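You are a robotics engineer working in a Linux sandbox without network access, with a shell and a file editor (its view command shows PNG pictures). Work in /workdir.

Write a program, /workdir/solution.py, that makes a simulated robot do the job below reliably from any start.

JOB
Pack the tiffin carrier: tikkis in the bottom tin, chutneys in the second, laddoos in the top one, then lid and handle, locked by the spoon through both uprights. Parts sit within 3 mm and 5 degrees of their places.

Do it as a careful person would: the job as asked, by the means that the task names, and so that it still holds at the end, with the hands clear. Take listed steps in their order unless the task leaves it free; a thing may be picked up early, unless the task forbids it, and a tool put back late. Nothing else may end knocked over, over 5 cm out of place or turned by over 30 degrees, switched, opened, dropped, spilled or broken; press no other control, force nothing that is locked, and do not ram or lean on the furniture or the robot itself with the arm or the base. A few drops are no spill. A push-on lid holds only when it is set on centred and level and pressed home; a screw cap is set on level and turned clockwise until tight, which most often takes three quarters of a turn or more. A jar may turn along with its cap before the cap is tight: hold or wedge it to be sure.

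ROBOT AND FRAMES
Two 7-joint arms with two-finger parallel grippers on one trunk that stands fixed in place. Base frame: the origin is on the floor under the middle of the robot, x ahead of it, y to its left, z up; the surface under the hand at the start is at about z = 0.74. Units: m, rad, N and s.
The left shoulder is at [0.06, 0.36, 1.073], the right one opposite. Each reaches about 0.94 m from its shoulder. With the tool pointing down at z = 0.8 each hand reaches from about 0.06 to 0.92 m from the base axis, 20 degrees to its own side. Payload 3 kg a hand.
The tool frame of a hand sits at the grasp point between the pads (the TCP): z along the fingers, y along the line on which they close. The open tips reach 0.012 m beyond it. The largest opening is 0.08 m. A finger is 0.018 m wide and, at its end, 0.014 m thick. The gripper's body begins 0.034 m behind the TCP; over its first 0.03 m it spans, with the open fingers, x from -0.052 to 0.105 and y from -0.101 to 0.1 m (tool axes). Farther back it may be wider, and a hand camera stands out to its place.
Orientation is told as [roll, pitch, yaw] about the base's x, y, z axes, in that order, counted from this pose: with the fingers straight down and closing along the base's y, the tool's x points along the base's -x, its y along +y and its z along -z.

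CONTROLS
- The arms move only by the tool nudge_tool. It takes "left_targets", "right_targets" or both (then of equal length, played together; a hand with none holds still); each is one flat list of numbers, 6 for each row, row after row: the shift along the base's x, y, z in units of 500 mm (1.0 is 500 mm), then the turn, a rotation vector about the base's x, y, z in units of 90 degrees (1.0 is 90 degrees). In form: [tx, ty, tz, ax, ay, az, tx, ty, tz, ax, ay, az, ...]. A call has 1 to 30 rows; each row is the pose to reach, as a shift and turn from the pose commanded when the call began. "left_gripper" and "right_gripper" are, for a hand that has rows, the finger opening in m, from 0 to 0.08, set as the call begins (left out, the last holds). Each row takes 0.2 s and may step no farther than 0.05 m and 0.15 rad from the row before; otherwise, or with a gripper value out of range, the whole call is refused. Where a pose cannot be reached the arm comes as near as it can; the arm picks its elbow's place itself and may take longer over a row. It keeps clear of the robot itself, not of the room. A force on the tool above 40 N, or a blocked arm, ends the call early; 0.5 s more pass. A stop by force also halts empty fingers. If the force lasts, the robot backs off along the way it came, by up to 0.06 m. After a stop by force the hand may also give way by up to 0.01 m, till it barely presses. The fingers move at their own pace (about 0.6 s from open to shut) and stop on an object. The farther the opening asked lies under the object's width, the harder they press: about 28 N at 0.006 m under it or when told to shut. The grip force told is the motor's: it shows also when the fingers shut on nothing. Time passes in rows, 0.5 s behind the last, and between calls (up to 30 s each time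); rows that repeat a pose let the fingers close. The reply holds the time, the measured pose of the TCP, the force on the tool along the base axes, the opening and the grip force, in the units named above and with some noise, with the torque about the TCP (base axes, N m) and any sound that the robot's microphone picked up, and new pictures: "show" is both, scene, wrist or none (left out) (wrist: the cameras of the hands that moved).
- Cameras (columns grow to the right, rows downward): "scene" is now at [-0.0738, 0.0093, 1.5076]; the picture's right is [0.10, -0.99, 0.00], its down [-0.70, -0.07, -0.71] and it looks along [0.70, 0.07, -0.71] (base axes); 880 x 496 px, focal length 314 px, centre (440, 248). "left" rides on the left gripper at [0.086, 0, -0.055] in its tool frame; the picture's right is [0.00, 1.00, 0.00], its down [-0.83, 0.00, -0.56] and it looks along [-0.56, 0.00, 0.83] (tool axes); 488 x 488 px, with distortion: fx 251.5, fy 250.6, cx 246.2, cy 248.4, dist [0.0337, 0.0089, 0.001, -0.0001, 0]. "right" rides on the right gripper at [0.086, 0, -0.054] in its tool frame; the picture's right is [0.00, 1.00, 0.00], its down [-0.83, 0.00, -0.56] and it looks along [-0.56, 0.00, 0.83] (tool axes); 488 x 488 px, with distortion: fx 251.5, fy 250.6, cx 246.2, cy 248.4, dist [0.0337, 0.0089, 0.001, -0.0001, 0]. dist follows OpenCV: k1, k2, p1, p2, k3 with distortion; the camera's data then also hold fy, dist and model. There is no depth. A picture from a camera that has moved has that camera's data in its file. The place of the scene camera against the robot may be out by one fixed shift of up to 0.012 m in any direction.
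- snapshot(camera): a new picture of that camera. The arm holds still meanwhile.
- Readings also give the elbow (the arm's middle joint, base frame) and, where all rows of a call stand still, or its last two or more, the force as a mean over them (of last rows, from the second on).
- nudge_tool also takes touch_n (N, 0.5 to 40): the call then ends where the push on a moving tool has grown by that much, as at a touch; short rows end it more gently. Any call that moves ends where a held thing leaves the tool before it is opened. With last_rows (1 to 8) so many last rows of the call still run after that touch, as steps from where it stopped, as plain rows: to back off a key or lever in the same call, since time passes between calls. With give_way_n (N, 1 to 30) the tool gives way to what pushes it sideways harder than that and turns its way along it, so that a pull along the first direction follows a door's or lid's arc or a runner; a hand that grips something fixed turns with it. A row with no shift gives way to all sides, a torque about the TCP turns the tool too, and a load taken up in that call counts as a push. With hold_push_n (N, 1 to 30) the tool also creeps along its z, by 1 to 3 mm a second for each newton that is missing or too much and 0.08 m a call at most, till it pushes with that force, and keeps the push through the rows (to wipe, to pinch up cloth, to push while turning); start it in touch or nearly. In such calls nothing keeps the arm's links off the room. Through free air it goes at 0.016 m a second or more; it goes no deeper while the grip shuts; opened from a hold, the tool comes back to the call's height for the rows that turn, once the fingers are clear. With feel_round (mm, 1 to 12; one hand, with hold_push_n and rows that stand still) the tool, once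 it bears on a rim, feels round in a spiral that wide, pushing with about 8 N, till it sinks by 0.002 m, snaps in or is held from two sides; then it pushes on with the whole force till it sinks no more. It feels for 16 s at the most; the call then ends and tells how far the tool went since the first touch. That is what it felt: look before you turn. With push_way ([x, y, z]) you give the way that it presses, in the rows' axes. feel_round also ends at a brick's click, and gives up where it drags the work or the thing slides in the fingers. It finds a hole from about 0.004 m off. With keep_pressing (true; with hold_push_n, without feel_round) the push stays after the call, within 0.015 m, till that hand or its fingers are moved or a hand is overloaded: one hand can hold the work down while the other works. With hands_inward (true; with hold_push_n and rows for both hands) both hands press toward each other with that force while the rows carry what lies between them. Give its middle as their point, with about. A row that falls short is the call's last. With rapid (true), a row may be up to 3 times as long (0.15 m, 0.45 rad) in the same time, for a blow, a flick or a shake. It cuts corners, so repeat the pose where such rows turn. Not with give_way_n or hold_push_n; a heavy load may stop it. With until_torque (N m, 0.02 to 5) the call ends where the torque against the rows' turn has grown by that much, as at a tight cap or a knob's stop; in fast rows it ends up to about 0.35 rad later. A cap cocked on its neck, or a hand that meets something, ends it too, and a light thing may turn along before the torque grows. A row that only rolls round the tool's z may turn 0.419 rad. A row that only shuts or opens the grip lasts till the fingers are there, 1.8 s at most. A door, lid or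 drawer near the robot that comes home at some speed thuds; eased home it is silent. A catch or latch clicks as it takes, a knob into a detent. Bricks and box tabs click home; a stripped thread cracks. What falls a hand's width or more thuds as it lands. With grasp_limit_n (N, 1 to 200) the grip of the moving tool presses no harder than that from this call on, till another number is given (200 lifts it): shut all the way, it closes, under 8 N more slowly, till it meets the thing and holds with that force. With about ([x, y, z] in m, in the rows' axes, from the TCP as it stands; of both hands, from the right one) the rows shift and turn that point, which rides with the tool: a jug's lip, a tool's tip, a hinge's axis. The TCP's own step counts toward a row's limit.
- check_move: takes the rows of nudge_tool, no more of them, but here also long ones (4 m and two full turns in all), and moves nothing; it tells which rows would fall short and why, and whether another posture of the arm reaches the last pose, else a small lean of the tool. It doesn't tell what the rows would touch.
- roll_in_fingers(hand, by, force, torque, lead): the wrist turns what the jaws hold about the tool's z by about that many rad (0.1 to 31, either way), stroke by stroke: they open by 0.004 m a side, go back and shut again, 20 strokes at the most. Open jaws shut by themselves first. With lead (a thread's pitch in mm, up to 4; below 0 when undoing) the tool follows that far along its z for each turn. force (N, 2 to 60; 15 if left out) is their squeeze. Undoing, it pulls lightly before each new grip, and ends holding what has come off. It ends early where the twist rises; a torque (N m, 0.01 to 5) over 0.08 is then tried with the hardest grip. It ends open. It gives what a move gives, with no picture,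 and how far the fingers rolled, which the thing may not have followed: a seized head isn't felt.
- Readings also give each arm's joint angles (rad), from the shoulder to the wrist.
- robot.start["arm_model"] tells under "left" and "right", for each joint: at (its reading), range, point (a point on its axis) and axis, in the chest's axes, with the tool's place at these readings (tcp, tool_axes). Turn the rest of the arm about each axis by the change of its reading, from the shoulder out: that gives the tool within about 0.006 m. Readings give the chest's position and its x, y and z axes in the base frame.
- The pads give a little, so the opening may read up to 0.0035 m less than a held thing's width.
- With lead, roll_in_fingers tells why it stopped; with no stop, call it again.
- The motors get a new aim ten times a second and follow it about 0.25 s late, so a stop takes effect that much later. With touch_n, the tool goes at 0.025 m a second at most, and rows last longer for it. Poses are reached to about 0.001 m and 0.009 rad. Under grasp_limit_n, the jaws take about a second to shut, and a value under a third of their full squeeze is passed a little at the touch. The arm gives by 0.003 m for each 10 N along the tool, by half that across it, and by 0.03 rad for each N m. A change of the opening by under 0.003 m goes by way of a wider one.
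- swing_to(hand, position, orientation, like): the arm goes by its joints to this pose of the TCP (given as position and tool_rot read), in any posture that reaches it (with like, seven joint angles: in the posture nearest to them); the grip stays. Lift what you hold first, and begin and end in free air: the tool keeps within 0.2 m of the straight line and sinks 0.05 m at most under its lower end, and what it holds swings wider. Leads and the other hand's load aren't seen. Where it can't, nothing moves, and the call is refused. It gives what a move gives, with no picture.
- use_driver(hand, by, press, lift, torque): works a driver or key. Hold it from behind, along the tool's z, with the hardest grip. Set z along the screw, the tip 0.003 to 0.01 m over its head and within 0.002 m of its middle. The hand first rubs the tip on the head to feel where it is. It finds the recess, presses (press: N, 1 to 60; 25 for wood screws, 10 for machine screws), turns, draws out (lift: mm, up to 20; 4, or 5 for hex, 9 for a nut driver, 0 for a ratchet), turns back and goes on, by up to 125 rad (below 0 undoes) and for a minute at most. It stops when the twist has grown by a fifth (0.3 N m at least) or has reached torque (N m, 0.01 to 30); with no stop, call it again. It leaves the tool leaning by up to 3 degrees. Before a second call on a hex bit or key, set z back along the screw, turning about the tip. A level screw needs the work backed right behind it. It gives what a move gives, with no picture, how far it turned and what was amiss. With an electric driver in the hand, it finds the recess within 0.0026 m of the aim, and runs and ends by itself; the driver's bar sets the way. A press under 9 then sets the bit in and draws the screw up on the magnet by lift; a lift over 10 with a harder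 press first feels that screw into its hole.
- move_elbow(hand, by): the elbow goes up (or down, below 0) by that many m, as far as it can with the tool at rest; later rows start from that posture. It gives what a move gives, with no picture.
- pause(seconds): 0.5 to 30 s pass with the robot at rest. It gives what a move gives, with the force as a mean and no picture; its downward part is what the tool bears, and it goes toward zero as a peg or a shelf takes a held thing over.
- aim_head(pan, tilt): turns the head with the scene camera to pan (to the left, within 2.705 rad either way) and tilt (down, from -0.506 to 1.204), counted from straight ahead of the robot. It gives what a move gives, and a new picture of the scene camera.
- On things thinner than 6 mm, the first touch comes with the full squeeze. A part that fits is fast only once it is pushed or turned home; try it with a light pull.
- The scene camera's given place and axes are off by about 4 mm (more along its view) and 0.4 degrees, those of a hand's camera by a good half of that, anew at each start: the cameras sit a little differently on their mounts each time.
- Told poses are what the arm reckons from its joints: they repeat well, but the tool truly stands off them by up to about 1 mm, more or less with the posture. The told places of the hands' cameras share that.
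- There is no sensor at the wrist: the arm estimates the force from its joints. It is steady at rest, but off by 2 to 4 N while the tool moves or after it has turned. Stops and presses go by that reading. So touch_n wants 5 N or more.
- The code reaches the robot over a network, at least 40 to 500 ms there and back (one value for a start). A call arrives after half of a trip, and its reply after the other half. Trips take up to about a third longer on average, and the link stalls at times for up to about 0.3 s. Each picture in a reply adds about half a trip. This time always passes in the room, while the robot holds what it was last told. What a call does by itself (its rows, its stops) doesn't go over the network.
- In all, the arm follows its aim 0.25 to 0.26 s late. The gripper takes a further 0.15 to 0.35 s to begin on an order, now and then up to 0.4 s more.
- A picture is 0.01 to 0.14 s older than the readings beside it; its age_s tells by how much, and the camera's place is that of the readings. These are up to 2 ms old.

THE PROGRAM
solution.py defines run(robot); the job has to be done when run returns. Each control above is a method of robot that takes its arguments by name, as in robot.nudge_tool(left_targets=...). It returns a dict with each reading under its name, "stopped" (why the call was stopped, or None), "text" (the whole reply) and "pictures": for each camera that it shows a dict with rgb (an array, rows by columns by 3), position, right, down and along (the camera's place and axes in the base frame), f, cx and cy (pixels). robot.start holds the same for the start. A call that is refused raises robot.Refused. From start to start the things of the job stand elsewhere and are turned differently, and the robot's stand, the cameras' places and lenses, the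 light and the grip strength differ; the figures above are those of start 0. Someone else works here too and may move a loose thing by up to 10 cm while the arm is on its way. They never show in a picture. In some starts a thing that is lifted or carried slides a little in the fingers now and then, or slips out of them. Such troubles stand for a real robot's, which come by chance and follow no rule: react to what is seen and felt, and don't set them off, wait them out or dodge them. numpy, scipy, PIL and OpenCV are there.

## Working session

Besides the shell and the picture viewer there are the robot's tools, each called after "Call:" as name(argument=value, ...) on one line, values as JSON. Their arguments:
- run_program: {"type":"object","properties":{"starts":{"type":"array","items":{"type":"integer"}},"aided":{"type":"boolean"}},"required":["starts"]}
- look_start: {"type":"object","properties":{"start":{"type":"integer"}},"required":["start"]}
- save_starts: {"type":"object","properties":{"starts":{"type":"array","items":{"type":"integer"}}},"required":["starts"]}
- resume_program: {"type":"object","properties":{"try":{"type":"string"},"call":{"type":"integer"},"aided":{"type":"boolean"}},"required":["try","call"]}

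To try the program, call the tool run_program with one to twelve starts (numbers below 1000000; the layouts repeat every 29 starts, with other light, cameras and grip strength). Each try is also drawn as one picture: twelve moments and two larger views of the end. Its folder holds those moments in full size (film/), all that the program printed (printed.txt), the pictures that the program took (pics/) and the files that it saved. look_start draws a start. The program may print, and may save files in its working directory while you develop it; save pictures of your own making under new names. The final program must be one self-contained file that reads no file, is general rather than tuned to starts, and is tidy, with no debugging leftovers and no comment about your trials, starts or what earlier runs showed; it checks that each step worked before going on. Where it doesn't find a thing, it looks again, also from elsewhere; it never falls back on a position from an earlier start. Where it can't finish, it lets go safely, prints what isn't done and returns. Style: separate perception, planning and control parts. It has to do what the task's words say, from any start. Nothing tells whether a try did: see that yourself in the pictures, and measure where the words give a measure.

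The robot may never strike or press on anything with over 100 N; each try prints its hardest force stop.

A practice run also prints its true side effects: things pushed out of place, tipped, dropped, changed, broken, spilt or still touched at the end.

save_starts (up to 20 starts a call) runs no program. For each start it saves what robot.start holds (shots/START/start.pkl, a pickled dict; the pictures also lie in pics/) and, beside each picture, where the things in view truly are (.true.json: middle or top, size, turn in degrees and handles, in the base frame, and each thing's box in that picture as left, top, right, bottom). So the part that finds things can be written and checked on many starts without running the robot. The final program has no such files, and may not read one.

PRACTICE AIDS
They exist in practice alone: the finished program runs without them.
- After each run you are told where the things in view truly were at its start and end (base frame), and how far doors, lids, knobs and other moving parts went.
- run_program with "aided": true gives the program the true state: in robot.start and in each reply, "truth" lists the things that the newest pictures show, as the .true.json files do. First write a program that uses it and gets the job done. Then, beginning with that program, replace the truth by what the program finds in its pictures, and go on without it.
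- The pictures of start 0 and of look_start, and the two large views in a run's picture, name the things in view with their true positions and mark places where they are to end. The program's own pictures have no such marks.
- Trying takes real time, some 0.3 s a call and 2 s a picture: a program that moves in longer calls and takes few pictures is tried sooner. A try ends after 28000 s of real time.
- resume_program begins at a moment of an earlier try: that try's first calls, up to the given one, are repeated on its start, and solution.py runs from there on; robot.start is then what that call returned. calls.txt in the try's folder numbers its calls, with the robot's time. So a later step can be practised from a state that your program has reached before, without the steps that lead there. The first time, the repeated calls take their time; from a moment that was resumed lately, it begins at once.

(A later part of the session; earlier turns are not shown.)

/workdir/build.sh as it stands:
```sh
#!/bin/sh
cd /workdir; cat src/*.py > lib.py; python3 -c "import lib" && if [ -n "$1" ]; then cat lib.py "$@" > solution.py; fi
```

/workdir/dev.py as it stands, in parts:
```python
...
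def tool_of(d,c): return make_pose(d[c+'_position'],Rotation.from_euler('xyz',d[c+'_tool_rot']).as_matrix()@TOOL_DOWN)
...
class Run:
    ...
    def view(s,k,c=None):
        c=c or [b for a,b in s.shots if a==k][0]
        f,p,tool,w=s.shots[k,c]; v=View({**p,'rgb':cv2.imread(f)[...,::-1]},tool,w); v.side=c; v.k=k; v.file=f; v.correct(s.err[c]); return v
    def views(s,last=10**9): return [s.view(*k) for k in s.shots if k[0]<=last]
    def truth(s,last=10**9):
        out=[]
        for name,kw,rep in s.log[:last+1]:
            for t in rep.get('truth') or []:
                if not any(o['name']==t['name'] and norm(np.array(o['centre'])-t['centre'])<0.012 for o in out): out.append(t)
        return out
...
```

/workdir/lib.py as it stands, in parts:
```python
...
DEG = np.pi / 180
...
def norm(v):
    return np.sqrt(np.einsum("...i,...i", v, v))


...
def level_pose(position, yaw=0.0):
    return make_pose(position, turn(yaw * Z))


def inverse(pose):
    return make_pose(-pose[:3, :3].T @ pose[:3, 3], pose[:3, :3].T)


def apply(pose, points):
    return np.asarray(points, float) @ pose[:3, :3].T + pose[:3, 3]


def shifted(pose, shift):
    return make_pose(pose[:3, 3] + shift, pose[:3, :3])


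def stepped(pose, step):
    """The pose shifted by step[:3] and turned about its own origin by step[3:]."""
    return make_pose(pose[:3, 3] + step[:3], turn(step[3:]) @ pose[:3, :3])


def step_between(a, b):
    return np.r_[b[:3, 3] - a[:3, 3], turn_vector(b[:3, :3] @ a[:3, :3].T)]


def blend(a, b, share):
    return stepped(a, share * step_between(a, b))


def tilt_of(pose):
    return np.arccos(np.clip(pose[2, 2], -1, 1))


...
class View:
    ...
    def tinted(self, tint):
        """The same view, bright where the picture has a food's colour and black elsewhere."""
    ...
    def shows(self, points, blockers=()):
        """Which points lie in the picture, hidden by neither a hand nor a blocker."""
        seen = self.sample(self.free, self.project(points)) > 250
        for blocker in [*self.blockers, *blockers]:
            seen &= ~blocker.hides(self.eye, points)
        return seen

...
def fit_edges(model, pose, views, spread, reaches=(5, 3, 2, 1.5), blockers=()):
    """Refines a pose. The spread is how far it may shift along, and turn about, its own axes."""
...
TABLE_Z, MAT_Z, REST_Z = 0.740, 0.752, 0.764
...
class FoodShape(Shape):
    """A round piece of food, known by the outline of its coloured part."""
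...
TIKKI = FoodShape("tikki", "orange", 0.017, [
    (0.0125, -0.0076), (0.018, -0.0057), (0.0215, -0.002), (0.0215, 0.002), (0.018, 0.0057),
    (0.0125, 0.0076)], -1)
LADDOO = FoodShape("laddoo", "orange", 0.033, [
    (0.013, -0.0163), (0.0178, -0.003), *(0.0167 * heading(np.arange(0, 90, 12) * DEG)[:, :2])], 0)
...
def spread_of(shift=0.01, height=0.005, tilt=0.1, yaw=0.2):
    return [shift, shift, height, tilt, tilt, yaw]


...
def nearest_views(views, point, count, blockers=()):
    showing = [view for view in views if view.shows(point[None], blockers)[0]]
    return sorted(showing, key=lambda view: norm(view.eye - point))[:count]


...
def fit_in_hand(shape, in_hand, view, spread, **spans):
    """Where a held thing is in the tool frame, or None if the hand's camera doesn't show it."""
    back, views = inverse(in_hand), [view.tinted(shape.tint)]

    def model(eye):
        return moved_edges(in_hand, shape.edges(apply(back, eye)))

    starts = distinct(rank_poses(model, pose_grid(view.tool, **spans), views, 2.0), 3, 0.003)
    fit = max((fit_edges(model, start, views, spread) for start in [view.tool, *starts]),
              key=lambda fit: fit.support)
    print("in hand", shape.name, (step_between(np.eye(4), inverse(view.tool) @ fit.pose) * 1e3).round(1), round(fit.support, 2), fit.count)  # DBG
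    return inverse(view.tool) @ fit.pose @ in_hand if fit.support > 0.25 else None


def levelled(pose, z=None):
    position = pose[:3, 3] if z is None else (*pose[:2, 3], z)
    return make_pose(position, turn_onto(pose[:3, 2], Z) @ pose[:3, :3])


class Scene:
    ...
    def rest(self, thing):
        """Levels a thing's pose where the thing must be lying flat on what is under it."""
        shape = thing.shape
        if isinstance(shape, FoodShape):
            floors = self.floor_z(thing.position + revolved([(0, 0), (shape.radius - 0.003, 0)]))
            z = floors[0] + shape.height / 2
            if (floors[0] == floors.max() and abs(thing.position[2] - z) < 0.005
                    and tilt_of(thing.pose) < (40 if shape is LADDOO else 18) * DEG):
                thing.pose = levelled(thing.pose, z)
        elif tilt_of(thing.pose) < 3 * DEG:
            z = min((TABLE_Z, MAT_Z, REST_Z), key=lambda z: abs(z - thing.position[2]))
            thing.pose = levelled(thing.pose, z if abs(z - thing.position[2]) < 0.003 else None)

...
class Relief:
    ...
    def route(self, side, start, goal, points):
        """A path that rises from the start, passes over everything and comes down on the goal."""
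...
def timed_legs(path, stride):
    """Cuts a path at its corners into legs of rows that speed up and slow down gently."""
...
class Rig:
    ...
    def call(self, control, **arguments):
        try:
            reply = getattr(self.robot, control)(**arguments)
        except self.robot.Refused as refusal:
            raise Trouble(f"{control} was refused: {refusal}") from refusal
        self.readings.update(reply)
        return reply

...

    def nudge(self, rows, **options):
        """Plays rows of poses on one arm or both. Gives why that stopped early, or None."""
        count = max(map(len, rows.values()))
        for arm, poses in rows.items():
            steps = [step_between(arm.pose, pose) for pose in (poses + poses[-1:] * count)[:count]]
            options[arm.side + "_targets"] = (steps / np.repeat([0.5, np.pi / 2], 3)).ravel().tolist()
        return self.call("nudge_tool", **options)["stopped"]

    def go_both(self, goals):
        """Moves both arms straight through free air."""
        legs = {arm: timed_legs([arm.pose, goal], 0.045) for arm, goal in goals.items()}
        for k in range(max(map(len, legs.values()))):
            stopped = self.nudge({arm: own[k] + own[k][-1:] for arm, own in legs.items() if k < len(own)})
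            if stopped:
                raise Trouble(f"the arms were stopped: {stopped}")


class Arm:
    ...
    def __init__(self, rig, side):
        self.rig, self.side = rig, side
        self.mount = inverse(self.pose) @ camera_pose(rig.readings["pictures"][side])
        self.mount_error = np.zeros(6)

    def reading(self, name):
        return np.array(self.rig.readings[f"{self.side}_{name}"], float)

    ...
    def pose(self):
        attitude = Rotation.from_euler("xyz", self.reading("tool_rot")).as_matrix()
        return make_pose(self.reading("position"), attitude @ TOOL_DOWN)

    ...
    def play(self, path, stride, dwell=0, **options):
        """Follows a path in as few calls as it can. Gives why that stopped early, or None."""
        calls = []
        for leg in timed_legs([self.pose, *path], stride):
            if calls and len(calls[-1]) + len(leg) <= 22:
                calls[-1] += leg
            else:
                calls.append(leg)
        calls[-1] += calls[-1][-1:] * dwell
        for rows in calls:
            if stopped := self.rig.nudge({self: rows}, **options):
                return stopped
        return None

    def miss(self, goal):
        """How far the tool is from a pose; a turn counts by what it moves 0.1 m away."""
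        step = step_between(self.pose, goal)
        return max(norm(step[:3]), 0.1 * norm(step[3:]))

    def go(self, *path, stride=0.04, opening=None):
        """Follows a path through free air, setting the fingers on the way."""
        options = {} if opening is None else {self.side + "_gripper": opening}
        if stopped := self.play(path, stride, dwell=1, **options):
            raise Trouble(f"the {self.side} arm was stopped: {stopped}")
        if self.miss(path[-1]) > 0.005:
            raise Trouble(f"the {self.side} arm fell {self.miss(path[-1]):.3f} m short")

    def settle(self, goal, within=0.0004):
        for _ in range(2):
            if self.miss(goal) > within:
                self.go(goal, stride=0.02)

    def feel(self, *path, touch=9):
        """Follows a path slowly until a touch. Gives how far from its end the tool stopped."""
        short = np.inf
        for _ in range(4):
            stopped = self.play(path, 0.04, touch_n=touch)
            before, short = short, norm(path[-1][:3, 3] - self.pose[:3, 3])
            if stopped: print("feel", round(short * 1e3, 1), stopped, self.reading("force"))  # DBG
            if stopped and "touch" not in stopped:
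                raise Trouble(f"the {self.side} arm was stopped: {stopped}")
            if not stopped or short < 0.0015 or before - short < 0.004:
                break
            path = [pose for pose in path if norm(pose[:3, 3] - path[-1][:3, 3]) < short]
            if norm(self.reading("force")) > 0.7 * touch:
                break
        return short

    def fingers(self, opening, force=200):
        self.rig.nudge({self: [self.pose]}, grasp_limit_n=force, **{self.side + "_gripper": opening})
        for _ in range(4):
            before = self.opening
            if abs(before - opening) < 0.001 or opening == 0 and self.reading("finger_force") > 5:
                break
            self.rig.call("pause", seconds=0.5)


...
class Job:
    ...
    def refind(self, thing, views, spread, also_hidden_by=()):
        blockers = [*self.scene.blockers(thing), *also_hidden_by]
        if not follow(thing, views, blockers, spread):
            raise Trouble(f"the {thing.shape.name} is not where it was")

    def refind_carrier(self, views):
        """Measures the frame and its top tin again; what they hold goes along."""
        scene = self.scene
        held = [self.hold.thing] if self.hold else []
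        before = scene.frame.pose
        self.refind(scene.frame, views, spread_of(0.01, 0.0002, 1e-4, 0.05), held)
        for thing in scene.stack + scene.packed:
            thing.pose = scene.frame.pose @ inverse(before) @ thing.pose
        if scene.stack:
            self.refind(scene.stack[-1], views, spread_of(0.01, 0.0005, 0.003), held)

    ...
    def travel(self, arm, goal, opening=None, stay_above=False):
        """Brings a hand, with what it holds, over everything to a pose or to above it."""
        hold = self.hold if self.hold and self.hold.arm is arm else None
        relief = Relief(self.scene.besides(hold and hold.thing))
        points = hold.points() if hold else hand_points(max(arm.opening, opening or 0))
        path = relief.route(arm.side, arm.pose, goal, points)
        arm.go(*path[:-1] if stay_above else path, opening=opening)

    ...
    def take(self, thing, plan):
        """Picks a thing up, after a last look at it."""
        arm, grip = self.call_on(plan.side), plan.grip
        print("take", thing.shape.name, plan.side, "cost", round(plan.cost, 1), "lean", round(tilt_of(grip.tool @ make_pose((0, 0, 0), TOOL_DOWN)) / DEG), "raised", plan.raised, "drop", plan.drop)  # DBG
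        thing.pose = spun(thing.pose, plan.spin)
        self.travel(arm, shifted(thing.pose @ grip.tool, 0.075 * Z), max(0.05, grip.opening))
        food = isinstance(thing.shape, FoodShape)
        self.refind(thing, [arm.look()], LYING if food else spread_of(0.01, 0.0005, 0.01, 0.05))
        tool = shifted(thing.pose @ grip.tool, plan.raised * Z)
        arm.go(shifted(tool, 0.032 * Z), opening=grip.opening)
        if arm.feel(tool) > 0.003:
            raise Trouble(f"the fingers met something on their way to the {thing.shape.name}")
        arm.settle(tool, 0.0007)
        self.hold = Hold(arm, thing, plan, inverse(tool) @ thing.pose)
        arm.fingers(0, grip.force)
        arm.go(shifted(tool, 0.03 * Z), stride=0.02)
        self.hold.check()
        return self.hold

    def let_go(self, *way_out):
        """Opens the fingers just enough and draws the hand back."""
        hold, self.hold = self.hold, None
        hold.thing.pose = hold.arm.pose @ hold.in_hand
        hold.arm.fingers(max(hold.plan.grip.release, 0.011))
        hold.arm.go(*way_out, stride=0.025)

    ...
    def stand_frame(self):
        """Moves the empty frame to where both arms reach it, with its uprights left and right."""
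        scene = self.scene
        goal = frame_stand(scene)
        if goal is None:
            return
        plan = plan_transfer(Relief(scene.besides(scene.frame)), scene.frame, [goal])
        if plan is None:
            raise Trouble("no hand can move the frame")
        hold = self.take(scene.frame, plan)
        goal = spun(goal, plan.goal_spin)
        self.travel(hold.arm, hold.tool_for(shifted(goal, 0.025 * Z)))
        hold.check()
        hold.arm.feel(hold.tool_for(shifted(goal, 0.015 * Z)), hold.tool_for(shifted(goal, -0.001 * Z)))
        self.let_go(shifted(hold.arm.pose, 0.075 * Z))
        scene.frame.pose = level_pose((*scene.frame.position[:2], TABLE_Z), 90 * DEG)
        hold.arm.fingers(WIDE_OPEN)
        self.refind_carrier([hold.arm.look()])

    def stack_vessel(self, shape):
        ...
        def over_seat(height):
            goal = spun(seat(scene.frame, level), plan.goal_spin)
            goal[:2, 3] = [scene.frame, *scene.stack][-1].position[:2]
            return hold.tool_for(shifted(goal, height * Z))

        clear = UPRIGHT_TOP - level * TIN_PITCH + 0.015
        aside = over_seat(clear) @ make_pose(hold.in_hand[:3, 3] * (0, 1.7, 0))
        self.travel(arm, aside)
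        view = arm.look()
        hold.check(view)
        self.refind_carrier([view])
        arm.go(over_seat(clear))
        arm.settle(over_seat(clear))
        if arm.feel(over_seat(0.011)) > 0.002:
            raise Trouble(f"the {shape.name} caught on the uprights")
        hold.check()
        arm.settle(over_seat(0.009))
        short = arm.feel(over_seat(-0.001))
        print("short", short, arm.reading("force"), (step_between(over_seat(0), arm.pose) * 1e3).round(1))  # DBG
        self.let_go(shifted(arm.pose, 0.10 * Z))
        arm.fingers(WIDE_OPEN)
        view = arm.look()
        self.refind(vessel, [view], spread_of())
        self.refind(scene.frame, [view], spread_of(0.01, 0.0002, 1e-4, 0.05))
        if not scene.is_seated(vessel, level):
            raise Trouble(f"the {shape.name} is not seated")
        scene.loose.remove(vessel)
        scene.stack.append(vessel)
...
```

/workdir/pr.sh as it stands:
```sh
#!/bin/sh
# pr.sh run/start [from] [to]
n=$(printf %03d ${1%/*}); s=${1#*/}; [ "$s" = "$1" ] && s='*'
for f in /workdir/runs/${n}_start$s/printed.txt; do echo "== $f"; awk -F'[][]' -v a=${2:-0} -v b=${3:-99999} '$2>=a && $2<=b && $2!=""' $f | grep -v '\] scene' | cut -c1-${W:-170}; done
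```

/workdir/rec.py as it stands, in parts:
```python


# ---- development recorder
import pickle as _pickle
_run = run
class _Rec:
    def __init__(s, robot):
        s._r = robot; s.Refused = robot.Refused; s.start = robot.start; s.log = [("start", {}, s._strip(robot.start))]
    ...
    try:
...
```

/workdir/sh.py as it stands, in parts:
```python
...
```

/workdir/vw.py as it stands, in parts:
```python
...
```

View /workdir/v/a.png

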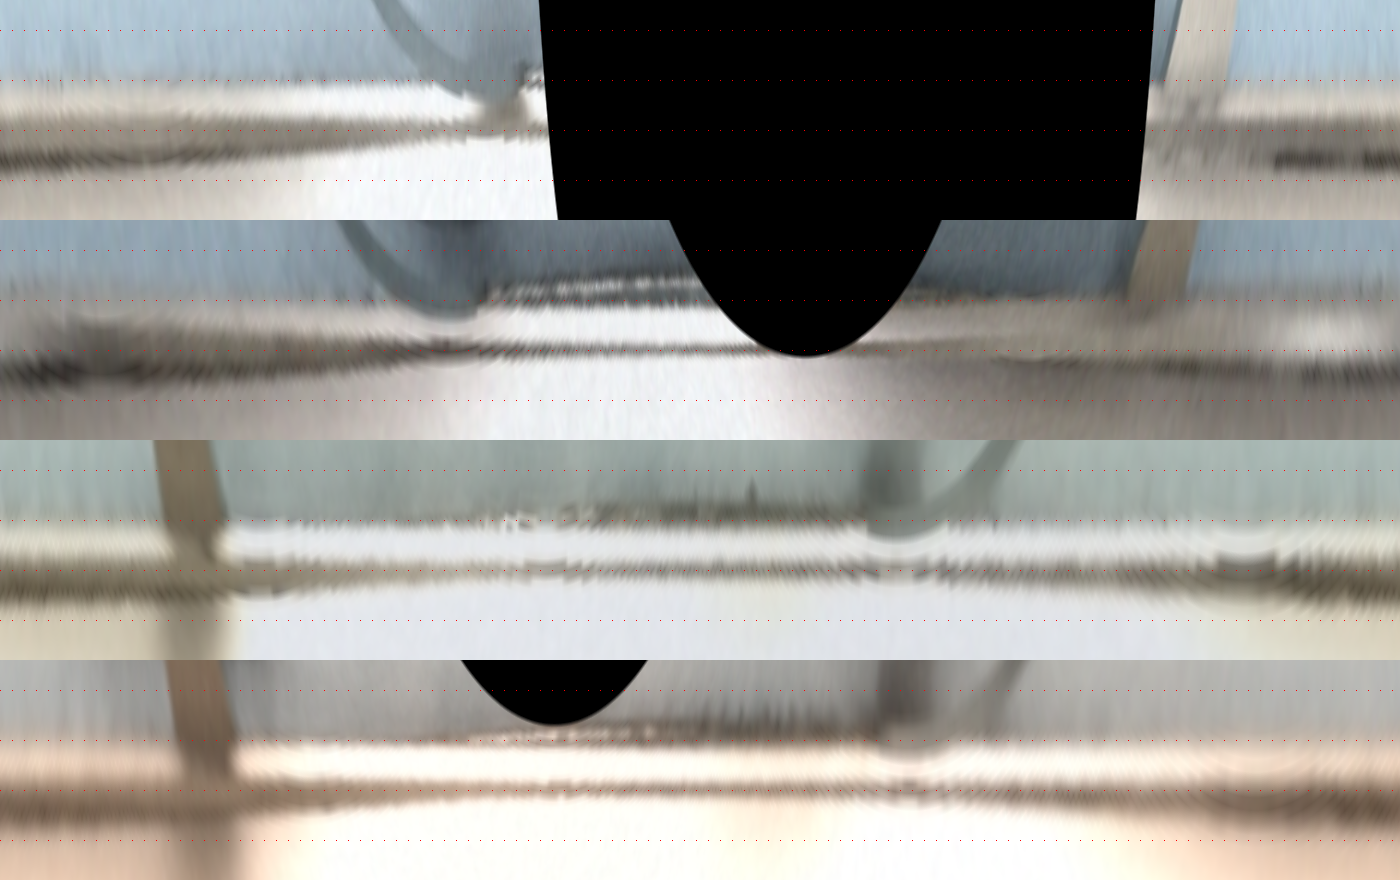

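```bash
cd /workdir && cat t3.py | head -50; cat > t13.py <<'E'
from dev import *
R=Run('8/1'); data=[]
for k in (55,60,62):
  v=R.view(k)
  for t in R.log[k][2]['truth']:
    if 'tikki' in t['name'] and t['tilt']<4 and v.shows(np.array([t['centre']]))[0]: data.append((v.tinted('orange'),level_pose((*t['centre'][:2],t['centre'][2]+0.0003))))
far=[]
for r in ('6/0','6/2','6/5','6/11','6/18'):
  R=Run(r); vs=R.views(15)[2:]
  for t in R.truth(15):
    if 'tikki' in t['name'] and t['tilt']<2:
        p=level_pose(t['centre']); far.append(([v.tinted('orange') for v in nearest_views(vs,p[:3,3],5)],p))
for prof in ([(0.0125,0.0076),(0.018,0.0057),(0.0215,0.002)],[(0.017,0.0083),(0.0198,0.0063),(0.0212,0.0025)],[(0.018,0.0085),(0.0203,0.0065),(0.0213,0.0025)],[(0.0185,0.0085),(0.0205,0.0068),(0.0212,0.004)],[(0.0195,0.0085),(0.021,0.0068),(0.0213,0.004)]):
    sh=FoodShape('t','orange',0.017,[(r,-z) for r,z in prof]+prof[::-1],-1)
    fs=[fit_edges(sh.edges,p,[v],spread_of(0.01,0.0002,0.01,1e-3),(8,6,4)) for v,p in data]
    print([round(f.support,2) for f in fs],[round(norm(f.pose[:3,3]-p[:3,3])*1e3,1) for f,(v,p) in zip(fs,data)])
    fs=[fit_edges(sh.edges,p,vs,spread_of(tilt=0.3,yaw=1e-3)) for vs,p in far]
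    print('   far',np.mean([f.support for f in fs]).round(2),np.min([f.support for f in fs]).round(2),np.mean([f.pose[:3,3]-p[:3,3] for f,(v,p) in zip(fs,far)],0)*1e3,np.max([tilt_of(f.pose)/DEG for f in fs]).round(1))
E
python3 t13.py 2>&1 | sed 's/np.float64//g'
```

```text
from dev import *
import sys
NAMES={'tin':'tiffin tin','lid':'shallow tiffin lid','frame':'tiffin frame','tikki':'fried tikki','handle':'carrying handle'}
MID={'tin':.024,'lid':.009,'frame':.084,'handle':.0233}
def cmp(th,T):
    c=apply(th.pose,[0,0,MID.get(th.shape.name,0)]); ts=[t for t in T if t['name']==NAMES.get(th.shape.name,th.shape.name)]
    sup=f"s{th.fit.support:.2f}" if hasattr(th,'fit') else ''
    if not ts: return f"{th.shape.name} {c[0]:.3f},{c[1]:.3f},{c[2]:.4f} y{bearing(th.pose[:3,0])/DEG:.1f} {sup}"
    t=min(ts,key=lambda t:norm(c-t['centre'])); e=(c-t['centre'])*1e3
    x=f" dy{wrap(bearing(th.pose[:3,0])/DEG-t['yaw'],180):.1f}" if th.shape in(FRAME,HANDLE) else ''
    return f"{th.shape.name[:4]} {e[0]:.1f},{e[1]:.1f},{e[2]:.1f} t{tilt_of(th.pose)/DEG:.0f}/{t['tilt']}{x} {sup}"
if __name__=='__main__':
  for s in map(int,sys.argv[1:]):
    R=Run(f'6/{s}'); V=R.views(); O=Overlay(V); T=R.truth(); tt=[time.time()]
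    fr,st=find_carrier(O); tt.append(time.time()); K=[fr]+st
    K+=find_vessels(O,{TIN:3,LID:1},K); tt.append(time.time())
    K+=find_furnishings(O,K); tt.append(time.time())
    B=[k for k in K if k.shape not in MATS]
    K+=find_tool(O,HANDLE,[REST_Z],B)+find_tool(O,SPOON,[REST_Z],B); tt.append(time.time())
    K+=find_food(O,{TIKKI:4,LADDOO:4,MINT:1,TAMARIND:1},0.747,B); tt.append(time.time())
    print('---',s,len(K),np.diff(tt).round(1),[(float(a),b) for a,b in fr.found]); print(' | '.join(cmp(k,T) for k in K))
[(0.38), (0.48), (0.44), (0.4), (0.47), (0.22), (0.12)] [(2.6), (2.8), (0.7), (3.4), (2.9), (5.6), (6.3)]
   far 0.88 0.82 [0.8528 0.1738 2.0399] 11.6
[(0.72), (0.57), (0.52), (0.74), (0.73), (0.75), (0.78)] [(0.6), (1.2), (0.9), (1.4), (1.0), (2.5), (2.5)]
   far 0.88 0.83 [0.8255 0.1769 1.8423] 13.6
[(0.89), (0.82), (0.79), (0.76), (0.71), (0.72), (0.91)] [(0.7), (1.2), (1.1), (0.9), (1.2), (1.3), (1.8)]
   far 0.88 0.8 [ 0.8521 -0.0401  1.043 ] 16.2
[(0.87), (0.85), (0.82), (0.74), (0.69), (0.69), (0.88)] [(0.8), (1.3), (1.2), (1.0), (1.5), (0.8), (1.7)]
   far 0.87 0.79 [ 0.8078 -0.108   0.6515] 19.2
[(0.65), (0.69), (0.65), (0.62), (0.52), (0.51), (0.73)] [(1.1), (1.5), (1.4), (1.6), (2.2), (0.6), (2.1)]
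   far 0.82 0.74 [ 0.8258 -0.1513  0.0368] 23.3
```

```bash
cd /workdir && cat > ed.py <<'E'
import glob
def rep(old,new,count=1):
    hits=[f for f in sorted(glob.glob('/workdir/src/*.py')) if old in open(f).read()]
    n=sum(open(f).read().count(old) for f in hits)
    assert n==count or (count==0 and n>0),(n,old[:80])
    for f in hits:
        s=open(f).read(); open(f,'w').write(s.replace(old,new))
def between(start,end,new):
    hits=[f for f in sorted(glob.glob('/workdir/src/*.py')) if start in open(f).read()]
    assert len(hits)==1,(hits,start)
    s=open(hits[0]).read(); assert s.count(start)==1,start
    i=s.index(start); j=s.index(end,i+len(start)) if end else len(s)
    open(hits[0],'w').write(s[:i]+new+s[j:])
E
python3 - <<'E'
from ed import *
rep('''    (0.0125, -0.0076), (0.018, -0.0057), (0.0215, -0.002), (0.0215, 0.002), (0.018, 0.0057),
    (0.0125, 0.0076)], -1)''','''    (0.018, -0.0085), (0.0203, -0.0065), (0.0213, -0.0025), (0.0213, 0.0025), (0.0203, 0.0065),
    (0.018, 0.0085)], -1)''')
rep('(40 if shape is LADDOO else 18)','(40 if shape is LADDOO else 24)')
rep('"touch" not in stopped','"as much as was asked" not in stopped')
rep('''              key=lambda fit: fit.support)
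    print("in hand"''','''              key=lambda fit: fit.support - 20 * norm(step_between(view.tool, fit.pose)[:3]))
    print("in hand"''')
rep('''        self.refind(scene.frame, views, spread_of(0.01, 0.0002, 1e-4, 0.05), held)
''','''        self.refind(scene.frame, views, spread_of(0.01, 0.0003, 0.002, 0.003), held)
        scene.frame.pose = levelled(scene.frame.pose, TABLE_Z)
''')
rep('''round(short * 1e3, 1), stopped, self''','''round(short * 1e3, 1), stopped[:70], self''')
E
./build.sh rec.py
```

```text
(no output)
```

Call:
run_program(starts=[1], aided=true)

```text
start 1: the program ran to its end; ended at 238 s after 109 calls; force stops 0; side effects: none; picture: runs/009_start1/film.png
truly, at the start (base frame, m): tiffin frame middle [0.627, 0.173, 0.824], turned -86.0 degrees; tiffin tin middle [0.626, 0.357, 0.776], turned -92.0 degrees; tiffin tin middle [0.622, 0.608, 0.774], turned -79.0 degrees; tiffin tin middle [0.791, 0.352, 0.776], turned -92.0 degrees; shallow tiffin lid middle [0.853, 0.55, 0.761], turned -145.0 degrees; fried tikki middle [0.557, -0.014, 0.757], turned 164.0 degrees; laddoo middle [0.657, -0.014, 0.768], turned 97.0 degrees; fried tikki middle [0.604, -0.087, 0.76], turned -39.0 degrees; laddoo middle [0.675, -0.108, 0.768], turned 166.0 degrees; fried tikki middle [0.604, -0.163, 0.76], turned 11.0 degrees; laddoo middle [0.677, -0.162, 0.768], turned -89.0 degrees; fried tikki middle [0.605, -0.239, 0.76], turned 61.0 degrees; laddoo middle [0.678, -0.238, 0.768], turned -89.0 degrees; mint chutney middle [0.768, -0.013, 0.768], turned -96.0 degrees; tamarind chutney middle [0.879, 0.122, 0.756], turned 137.0 degrees; carrying handle middle [0.759, -0.168, 0.787], turned -89.0 degrees
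truly, at the end (base frame, m): tiffin frame middle [0.605, 0.128, 0.824], turned -90.0 degrees; tiffin tin middle [0.626, 0.357, 0.776], turned -92.0 degrees; tiffin tin middle [0.622, 0.608, 0.774], turned -79.0 degrees; tiffin tin middle [0.605, 0.127, 0.767], turned -161.0 degrees; shallow tiffin lid middle [0.853, 0.55, 0.761], turned -145.0 degrees; fried tikki middle [0.556, -0.015, 0.756], turned 165.0 degrees; laddoo middle [0.657, -0.014, 0.768], turned 97.0 degrees; fried tikki middle [0.582, 0.102, 0.754], turned 5.0 degrees; laddoo middle [0.675, -0.108, 0.768], turned 166.0 degrees; fried tikki middle [0.629, 0.104, 0.754], turned -80.0 degrees; laddoo middle [0.677, -0.162, 0.768], turned -89.0 degrees; fried tikki middle [0.583, 0.151, 0.754], turned 152.0 degrees; laddoo middle [0.678, -0.238, 0.768], turned -89.0 degrees; mint chutney middle [0.768, -0.013, 0.768], turned -96.0 degrees; tamarind chutney middle [0.879, 0.122, 0.756], turned 137.0 degrees; carrying handle middle [0.759, -0.168, 0.787], turned -89.0 degrees
00] take tikki right cost 10.8 lean 17 raised 0.0006224906537681818 drop 0.016734221950173378
[103] follow tikki [ 1.6  1.7  1.  -0.6 -3.9 -0.5] 0.91 42
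[109] Trouble: the right arm was stopped: stopped in row 5 (right hand): the held thing left the tool; the commanded pose is now the measured one
```

```bash
cd /workdir && ./pr.sh 9 52
```

```text
== /workdir/runs/009_start1/printed.txt
[54] follow tin [ 0.2 -1.  -0.3  5.8  2.  -0.2] 0.66 325
[54] follow frame [ 0.1 -0.3  0.  -0.  -0.  11.2] 0.75 159
[54] seated? 0 [-0.  -1.2 -0.8] 0.1
[55] take tikki right cost 7.8 lean 11 raised 0.0018623268697410822 drop 0.009150484576821327
[57] follow tikki [ 0.6 -0.6  0.1  1.6 -1.4  0. ] 0.79 44
[62] width 0.0425 6.9 [1.  2.9 1.6]
[63] in hand tikki [ 0.  -0.   0.1 -0.   0.   0. ] 0.68 29
[65] width 0.0425 6.3 [1.4 0.6 1.6]
[65] in hand tikki [-0.  -0.  -0.2  0.   0.   0. ] 0.8 29
[65] follow frame [ 2.   1.9 -0.  -2.  -1.3  0.2] 0.55 185
[65] follow tin [-0.1  0.3  0.5  0.3  4.7 -7.1] 0.62 332
[67] at [-0.2 -2.   2.1] [ 0.1 -0.5 -0.1  0.3  5.6 -1.9]
[70] follow frame [ 0.  -0.2 -0.  -2.1 -1.4 -0.4] 0.64 145
[70] follow tin [ 0.1 -0.1 -0.  -0.3  1.7  1.4] 0.62 305
[70] follow tikki [ 2.4 -0.1 -0.  -0.   0.  -0. ] 0.59 45
[70] take tikki right cost 9.4 lean 11 raised 0.0018623268697410822 drop 0.002622047672048211
[72] follow tikki [ 0.5 -0.6  0.1  2.1 -2.8  0. ] 0.8 44
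[76] width 0.0425 8.1 [ 2.7  0.1 -1. ]
[77] in hand tikki [ 0.   0.1  0.2  0.   0.1 -0. ] 0.63 29
[79] width 0.0425 8.4 [-2.2  5.5 -2.4]
[79] in hand tikki [-0.   0.1  0.1  0.   0.1 -0. ] 0.81 29
[79] follow frame [-2.5 -0.4 -0.2  1.1 -0.4 -0.5] 0.58 239
[79] follow tin [ 0.4  0.2  0.2 -0.8 -0.4  1.3] 0.73 330
[81] at [-1.8  2.1  1.2] [ 0.   0.1  0.9  0.   0.1 -2.1]
[84] follow frame [ 0.3  0.  -0.1  1.  -0.  -1.6] 0.64 187
[84] follow tin [-0.1 -0.1  0.  -0.4 -0.2  0.5] 0.76 328
[84] follow tikki [-0.4  0.3 -0.   0.1 -0.   0. ] 0.64 45
[84] take tikki right cost 9.8 lean 14 raised 0.0016705787274986506 drop 0.0067083630710840225
[86] follow tikki [-0.4 -0.1  0.1 -0.3 -1.4 -0. ] 0.81 45
[92] width 0.0425 8.0 [ 0.7  0.5 -2.8]
[93] in hand tikki [ 0.1 -0.   0.1  0.  -0.   0. ] 0.48 31
[95] width 0.0425 8.0 [ 2.  -2.2  1.3]
[95] in hand tikki [ 0.  -0.  -0.1  0.  -0.   0. ] 0.54 30
[95] follow frame [ 1.1 -0.8  0.  -1.2 -0.1 -2.4] 0.67 155
[95] follow tin [-0.3  0.   0.4 -0.7 -0.8  0. ] 0.71 261
[97] at [-2.2  1.2 -1. ] [-0.3 -0.3  0.2  2.3  0.5 -3.1]
[100] follow frame [-0.1  0.1 -0.  -1.   1.4 -4.9] 0.66 165
[100] follow tin [-0.2 -0.2  0.1 -1.1 -0.8  0.8] 0.74 331
[100] follow tikki [ 0.5 -0.9 -0.   0.   0.1 -0. ] 0.68 45
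[100] take tikki right cost 10.8 lean 17 raised 0.0006224906537681818 drop 0.016734221950173378
[103] follow tikki [ 1.6  1.7  1.  -0.6 -3.9 -0.5] 0.91 42
[109] Trouble: the right arm was stopped: stopped in row 5 (right hand): the held thing left the tool; the commanded pose is now the measured one
```

```bash
cd /workdir && cat >> dev.py <<'E'
def calls(R,a,b,side=None):
    for k in range(a,min(b+1,len(R.log))):
        n,kw,rep=R.log[k]; rd=R.readings[k]
        s=side or ('left' if 'left_targets' in kw or kw.get('camera')=='left' else 'right')
        print(k,n[:5],s[0],*[f"{a.split('_')[-1 if 'grip' in a or 'targ' in a else 0][:5]}={(round(b,4) if isinstance(b,float) else b) if 'targets' not in a else len(b)//6}" for a,b in kw.items() if a!='camera'],rd[s+'_position'],rd[s+'_tool_rot'],'w',rd[s+'_width'],rd[s+'_finger_force'],'F',rd[s+'_force'],(rep.get('stopped') or rep.get('refused') or '')[:80],rep.get('sound') or '')
E
python3 - <<'E'
from dev import *
R=Run('9'); calls(R,103,109)
t=[t for t in R.log[103][2]['truth'] if 'tikki' in t['name'] and t['centre'][1]<0][0]; print(t)
tool=tool_of(R.readings[107],'right'); print(apply(inverse(tool),t['centre']))
print(set(k for _,_,r in R.log for k in r))
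E
grep scene runs/009*/printed.txt | cut -c1-900; python3 sh.py 9 3 1 103 100 65
```

```text
103 snaps r [0.5556, -0.0146, 0.836] [0.15, 0.218, -2.772] w 0.0583 0.0 F [1.5, -2.0, 0.7]  
104 nudge r gripp=0.0586 targe=5 [0.5579, -0.0123, 0.7954] [0.15, 0.218, -2.772] w 0.0583 0.0 F [2.5, -1.7, -0.2]  
105 nudge r touch=9 targe=3 [0.5568, -0.0125, 0.7623] [0.159, 0.216, -2.761] w 0.0583 0.1 F [-0.4, 0.8, 1.3]  
106 nudge r targe=2 [0.5577, -0.0129, 0.7634] [0.148, 0.209, -2.773] w 0.0583 0.0 F [-0.1, -0.2, -0.6]  
107 nudge r targe=2 [0.5574, -0.0118, 0.7632] [0.15, 0.218, -2.773] w 0.0583 0.0 F [-0.1, -0.6, 0.9]  
108 nudge r grasp=10 gripp=0 targe=1 [0.5575, -0.0122, 0.763] [0.15, 0.218, -2.763] w 0.0425 8.5 F [-0.5, -0.5, 0.3]  
109 nudge r targe=5 [0.5574, -0.0128, 0.7932] [0.159, 0.218, -2.77] w 0.0256 0.3 F [0.8, -0.2, 1.8] stopped in row 5 (right hand): the held thing left the tool; the commanded pose  
{'name': 'fried tikki', 'centre': [0.557, -0.014, 0.757], 'size': [0.043, 0.042, 0.017], 'yaw': 164.0, 'tilt': 31, 'foot_top_z': [0.736, 0.778]}
[-0.0025  0.001   0.006 ]
{'arm_model', 'head pan, tilt', 'right_elbow', 'left_finger_force', 'left_joint angles', 'pictures', "right joints allow a turn about the tool's z of", 'stopped', 'chest position', 'right_joint angles', 'clock', 'right_position', 'stopped in row 5 (right hand)', 'right_tool_rot', 'right_mean force', 'text', "left joints allow a turn about the tool's z of", 'left_tool_rot', 'right_force', 'right_wrist_torque', 'chest axes', 'left_elbow', 'left_wrist_torque', 'taken', 'left_width', 'right_width', 'right_finger_force', 'left_position', 'left_mean force', 'left_force', 'truth'}
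[15] scene [('frame', [0.627, 0.173, 0.74], 0), ('tin', [0.626, 0.357, 0.752], 0), ('tin', [0.623, 0.604, 0.749], 10), ('tin', [0.791, 0.352, 0.752], 0), ('lid', [0.853, 0.55, 0.752], 0), ('laddoo', [0.678, -0.162, 0.768], 0), ('laddoo', [0.678, -0.238, 0.768], 0), ('laddoo', [0.675, -0.108, 0.768], 0), ('laddoo', [0.657, -0.014, 0.768], 0), ('tikki', [0.557, -0.015, 0.757], 30), ('tikki', [0.606, -0.239, 0.76], 0), ('tikki', [0.604, -0.087, 0.76], 0), ('tikki', [0.605, -0.163, 0.76], 0), ('tamarind chutney', [0.878, 0.121, 0.756], 0), ('mint chutney', [0.768, -0.013, 0.768], 0), ('handle', [0.76, -0.169, 0.764], 0), ('spoon', [0.837, -0.144, 0.761], 0), ('mat', [0.709, 0.435, 0.74], 0), ('mat', [0.722, -0.124, 0.74], 0), ('card', [0.962, 0.12, 0.74], 0)]
```

View /workdir/v/a.png

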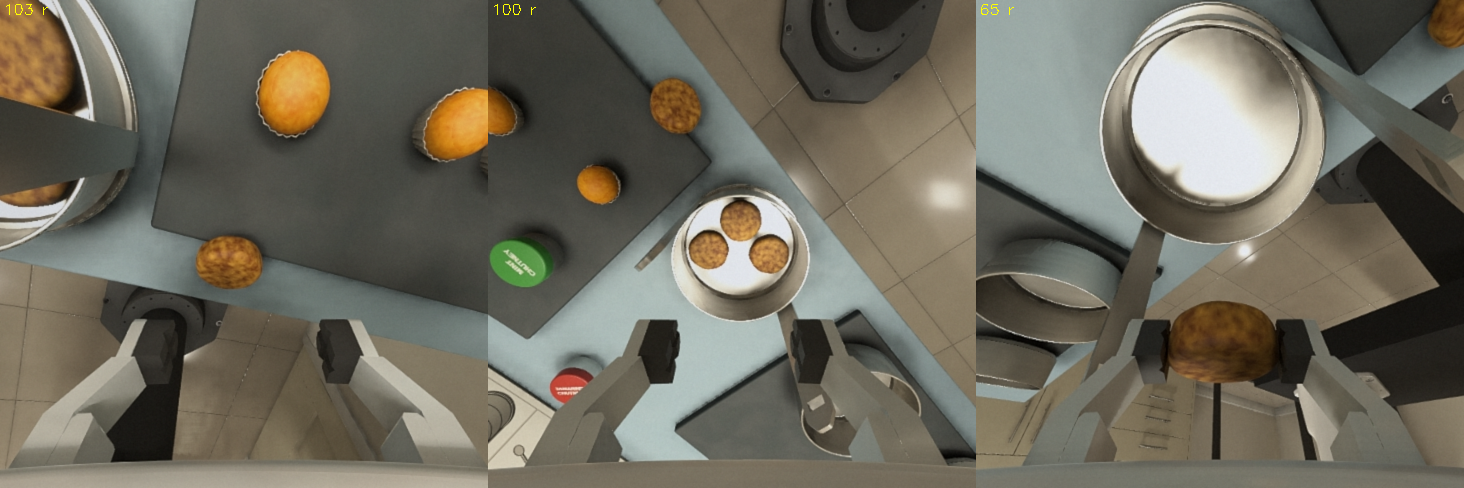

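```bash
cd /workdir && cat > t14.py <<'E'
from dev import *
import sys
R=Run(sys.argv[1]); side='right'
cmd=tool_of(R.readings[0],side)
for k,(n,kw,rep) in enumerate(R.log):
    mv=None
    if side+'_targets' in kw:
        rows=np.array(kw[side+'_targets']).reshape(-1,6)*np.repeat([.5,np.pi/2],3)
        cmd=stepped(cmd,rows[-1]); mv=rows[-1]
    if side+'_position' in rep and (mv is not None or n=='pause') and int(sys.argv[2])<=k<=int(sys.argv[3]):
        e=step_between(cmd,tool_of(rep,side))
        print(k,n[:1],len(rows),'T' if 'touch_n' in kw else ' ',' '.join(f'{x:6.1f}' for x in (mv if mv is not None else np.zeros(6))*1e3),'|',' '.join(f'{x:5.1f}' for x in e*1e3))
E
python3 t14.py 9 55 100
```

```text
56 n 13    102.5  279.1 -239.9   69.2 -180.5  729.8 |  -0.6  -0.1  -0.1  -0.6  -2.6   1.6
58 n 5      1.2   -0.7  -41.0    4.6    2.6   -1.0 |   0.1  -0.2  -0.3   4.1  -2.3   3.3
59 n 3 T   -0.7    0.1  -31.8   -4.6   -0.3   -1.7 |   0.0  -0.6  -0.3   0.3  -2.8  -3.2
60 n 2      0.1    0.4    0.0    3.8    0.5    6.6 |  -0.0  -0.9  -0.3  -4.2  -4.0  -1.0
61 n 1      0.0    0.0    0.0    0.0    0.0    0.0 |  -0.1  -0.6  -0.4   3.5  -2.4  -1.7
62 n 5      0.2   -0.1   30.0   -3.2   -0.4   -1.6 |   0.4   0.2  -0.0   6.8  -2.0  -0.1
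64 n 20    -16.9  380.1  100.6   -4.6   -3.1 1586.9 |  -0.3  -0.4  -0.4  -0.0  -4.3  -5.9
66 n 6      2.6    2.9  -72.5    1.9   11.2    5.9 |  -0.1  -0.1  -0.2   0.8  -0.8   0.8
67 n 4 T   -3.5    6.9  -54.8   -0.8   -3.5   -6.7 |  -0.0  -0.6  -0.3   1.0   4.8  -1.1
68 n 1      0.0    0.0    0.0    0.0    0.0    0.0 |   0.1  -0.6  -0.2   2.4   3.3  -1.4
69 n 9      3.1   -6.7  127.0   -1.6   -4.2    2.3 |  -0.3  -0.1   0.4   4.2  -1.6  -4.0
71 n 20     13.5 -307.3  -58.1    2.4    5.4 -1553.2 |  -0.2  -0.5  -0.2  -0.8  -3.6  -2.7
73 n 5      0.4   -0.2  -40.6    1.4   -3.4   -1.3 |  -0.2  -0.2   0.1  -2.2  -0.2  -1.4
74 n 3 T    0.0   -0.3  -32.3    1.4   -3.4   -1.3 |   0.2  -0.2   0.1  -0.9  -3.8  -0.6
75 n 1      0.0    0.0    0.0    0.0    0.0    0.0 |   0.1  -0.2   0.2  -0.9  -3.8  -0.6
76 n 5     -0.3   -0.1   29.8   -1.3    3.7   -0.7 |  -0.5  -0.1  -0.7  -0.2  -1.1   0.9
78 n 20     21.9  278.8  142.9   -2.1    2.2 -1587.7 |  -0.5  -0.1  -0.5  -0.7  -6.1   3.2
80 n 8     -2.3   -0.2 -120.6   -0.5    6.2   -2.8 |  -0.0  -0.5  -1.1  -0.7  -6.0   1.1
81 n 4 T    4.8   -5.6  -54.0   -0.0   -0.1    2.1 |  -0.0  -0.4  -0.2  -0.6  -5.9  -1.0
82 n 1      0.0    0.0    0.0    0.0    0.0    0.0 |  -0.2  -0.1   0.0  -1.8  -0.2   0.0
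83 n 11     -5.0    5.6  174.0    1.1   -5.7    1.1 |  -0.1  -0.7  -0.7  -1.9  -2.9  -1.7
85 n 12    -16.6 -198.7  -97.8  164.7  422.2  880.3 |  -0.1  -0.4  -0.4   2.1  -1.6   1.5
87 n 5     -0.4   -0.5  -41.5   -2.1   -3.2   -3.5 |   0.3  -0.9  -0.1   4.2   1.7   5.0
88 n 3 T   -0.5    0.5  -32.3   -2.1   -3.2   -3.5 |  -0.1  -0.2  -0.2  -2.2   2.3   0.6
89 n 2      0.4   -0.7    0.1    6.5   -0.6    4.4 |  -0.4  -0.6  -0.4   0.6  -4.5  -4.9
90 n 2      0.2    0.3    0.2   -2.8    6.8    5.5 |  -0.1  -0.7  -0.4   2.7  -1.3  -1.4
91 n 1      0.0    0.0    0.0    0.0    0.0    0.0 |  -0.1  -0.7  -0.5   2.7  -1.3  -1.4
92 n 5     -0.3    0.1   30.1   -2.1   -3.2   -3.5 |   0.2  -0.6  -0.6   4.9  -0.0   2.1
94 n 12    -14.5  190.6  141.3   -1.9   -0.5  777.6 |  -0.7  -0.6  -1.2  -0.9   0.8  -2.8
96 n 8      1.6   -0.8 -115.0    4.4    2.6    2.4 |  -0.1  -0.7  -0.8   1.4   1.4   4.1
97 n 4 T   -8.5    0.1  -54.9   -2.3   -0.5   -6.9 |  -0.4  -1.0  -0.6   3.8   1.9   0.9
98 n 1      0.0    0.0    0.0    0.0    0.0    0.0 |  -0.4  -1.0  -0.5   3.8   1.9   1.9
99 n 10      8.3    0.3  169.2   -2.3   -0.5    2.1 |  -0.2  -0.4  -0.4  -2.2   0.6  -1.5
```

```bash
cd /workdir && python3 - <<'E'
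from ed import *
# --- commanded pose tracking
between('    def nudge(self, rows, **options):','    def go_both','''    def nudge(self, rows, **options):
        """Plays rows of poses on one arm or both. Gives why that stopped early, or None."""
        count = max(map(len, rows.values()))
        for arm, poses in rows.items():
            steps = [step_between(arm.aim, pose) for pose in (poses + poses[-1:] * count)[:count]]
            options[arm.side + "_targets"] = (steps / np.repeat([0.5, np.pi / 2], 3)).ravel().tolist()
        stopped = self.call("nudge_tool", **options)["stopped"]
        for arm, poses in rows.items():
            lost = stopped or arm.miss(poses[-1]) > 0.003
            arm.aim = blend(poses[-1], arm.pose, 1 if lost else 0.2)
        return stopped

''')
rep('timed_legs([arm.pose, goal], 0.045)','timed_legs([arm.aim, goal], 0.045)')
rep('timed_legs([self.pose, *path], stride)','timed_legs([self.aim, *path], stride)')
rep('self.rig.nudge({self: [self.pose]}','self.rig.nudge({self: [self.aim]}')
rep('''        self.mount_error = np.zeros(6)

    def reading''','''        self.mount_error = np.zeros(6)
        self.aim = self.pose  # the commanded pose, which rows count from

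    def reading''')
between('    def settle(self','    def feel','')
rep('        arm.settle(tool, 0.0007)\n','')
rep('        arm.settle(over_seat(clear))\n','')
rep('arm.settle(over_seat(0.009))','arm.go(over_seat(0.009))')
rep('relief.route(arm.side, arm.pose, goal','relief.route(arm.side, arm.aim, goal')
rep('self.let_go(shifted(hold.arm.pose,','self.let_go(shifted(hold.arm.aim,',0)
rep('self.let_go(shifted(arm.pose,','self.let_go(shifted(arm.aim,',0)
E
python3 - <<'E'
from dev import *
import re
seen=set()
for r in glob.glob('runs/*/log.pkl'):
    L=pickle.load(open(r,'rb'))
    for e in L:
        try: t=e[2].get('text','')
        except Exception: continue
        for l in t.split('\n'):
            key=re.sub(r'[-\d.]+','#',l)[:150].replace('left','X').replace('right','X')
            if key not in seen and not key.startswith('truth'): seen.add(key); print(l[:250])
E
```

```text
clock: 0.0
left_position: [0.5311, 0.2482, 1.0854]
left_tool_rot: [0.0, 0.0, 0.0]
left_force: [0.0, 0.0, 0.0]
left_wrist_torque: [0.0, 0.0, 0.0]
left_width: 0.08
left_finger_force: 0.1
left_joint angles: [0.122, -0.201, 0.106, 2.257, 0.024, 1.084, 0.215]
left_elbow: [0.0758, 0.3489, 1.399]
chest position: [-0.0, -0.0, 1.0731]
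chest axes: [[1.0, 0.0, 0.0], [0.0, 1.0, 0.0], [0.0, 0.0, 1.0]]
head pan, tilt: [0.073, 0.808]
left joints allow a turn about the tool's z of: [4.014, -1.571]
taken
left_mean force: [-0.62, 0.81, -1.37]
stopped in row 5 (right hand): the held thing left the tool; the commanded pose is now the measured one
stopped in row 3 (right hand): the force on the tool changed by as much as was asked; the commanded pose now lies on the row's line, as far along as the tool got
```

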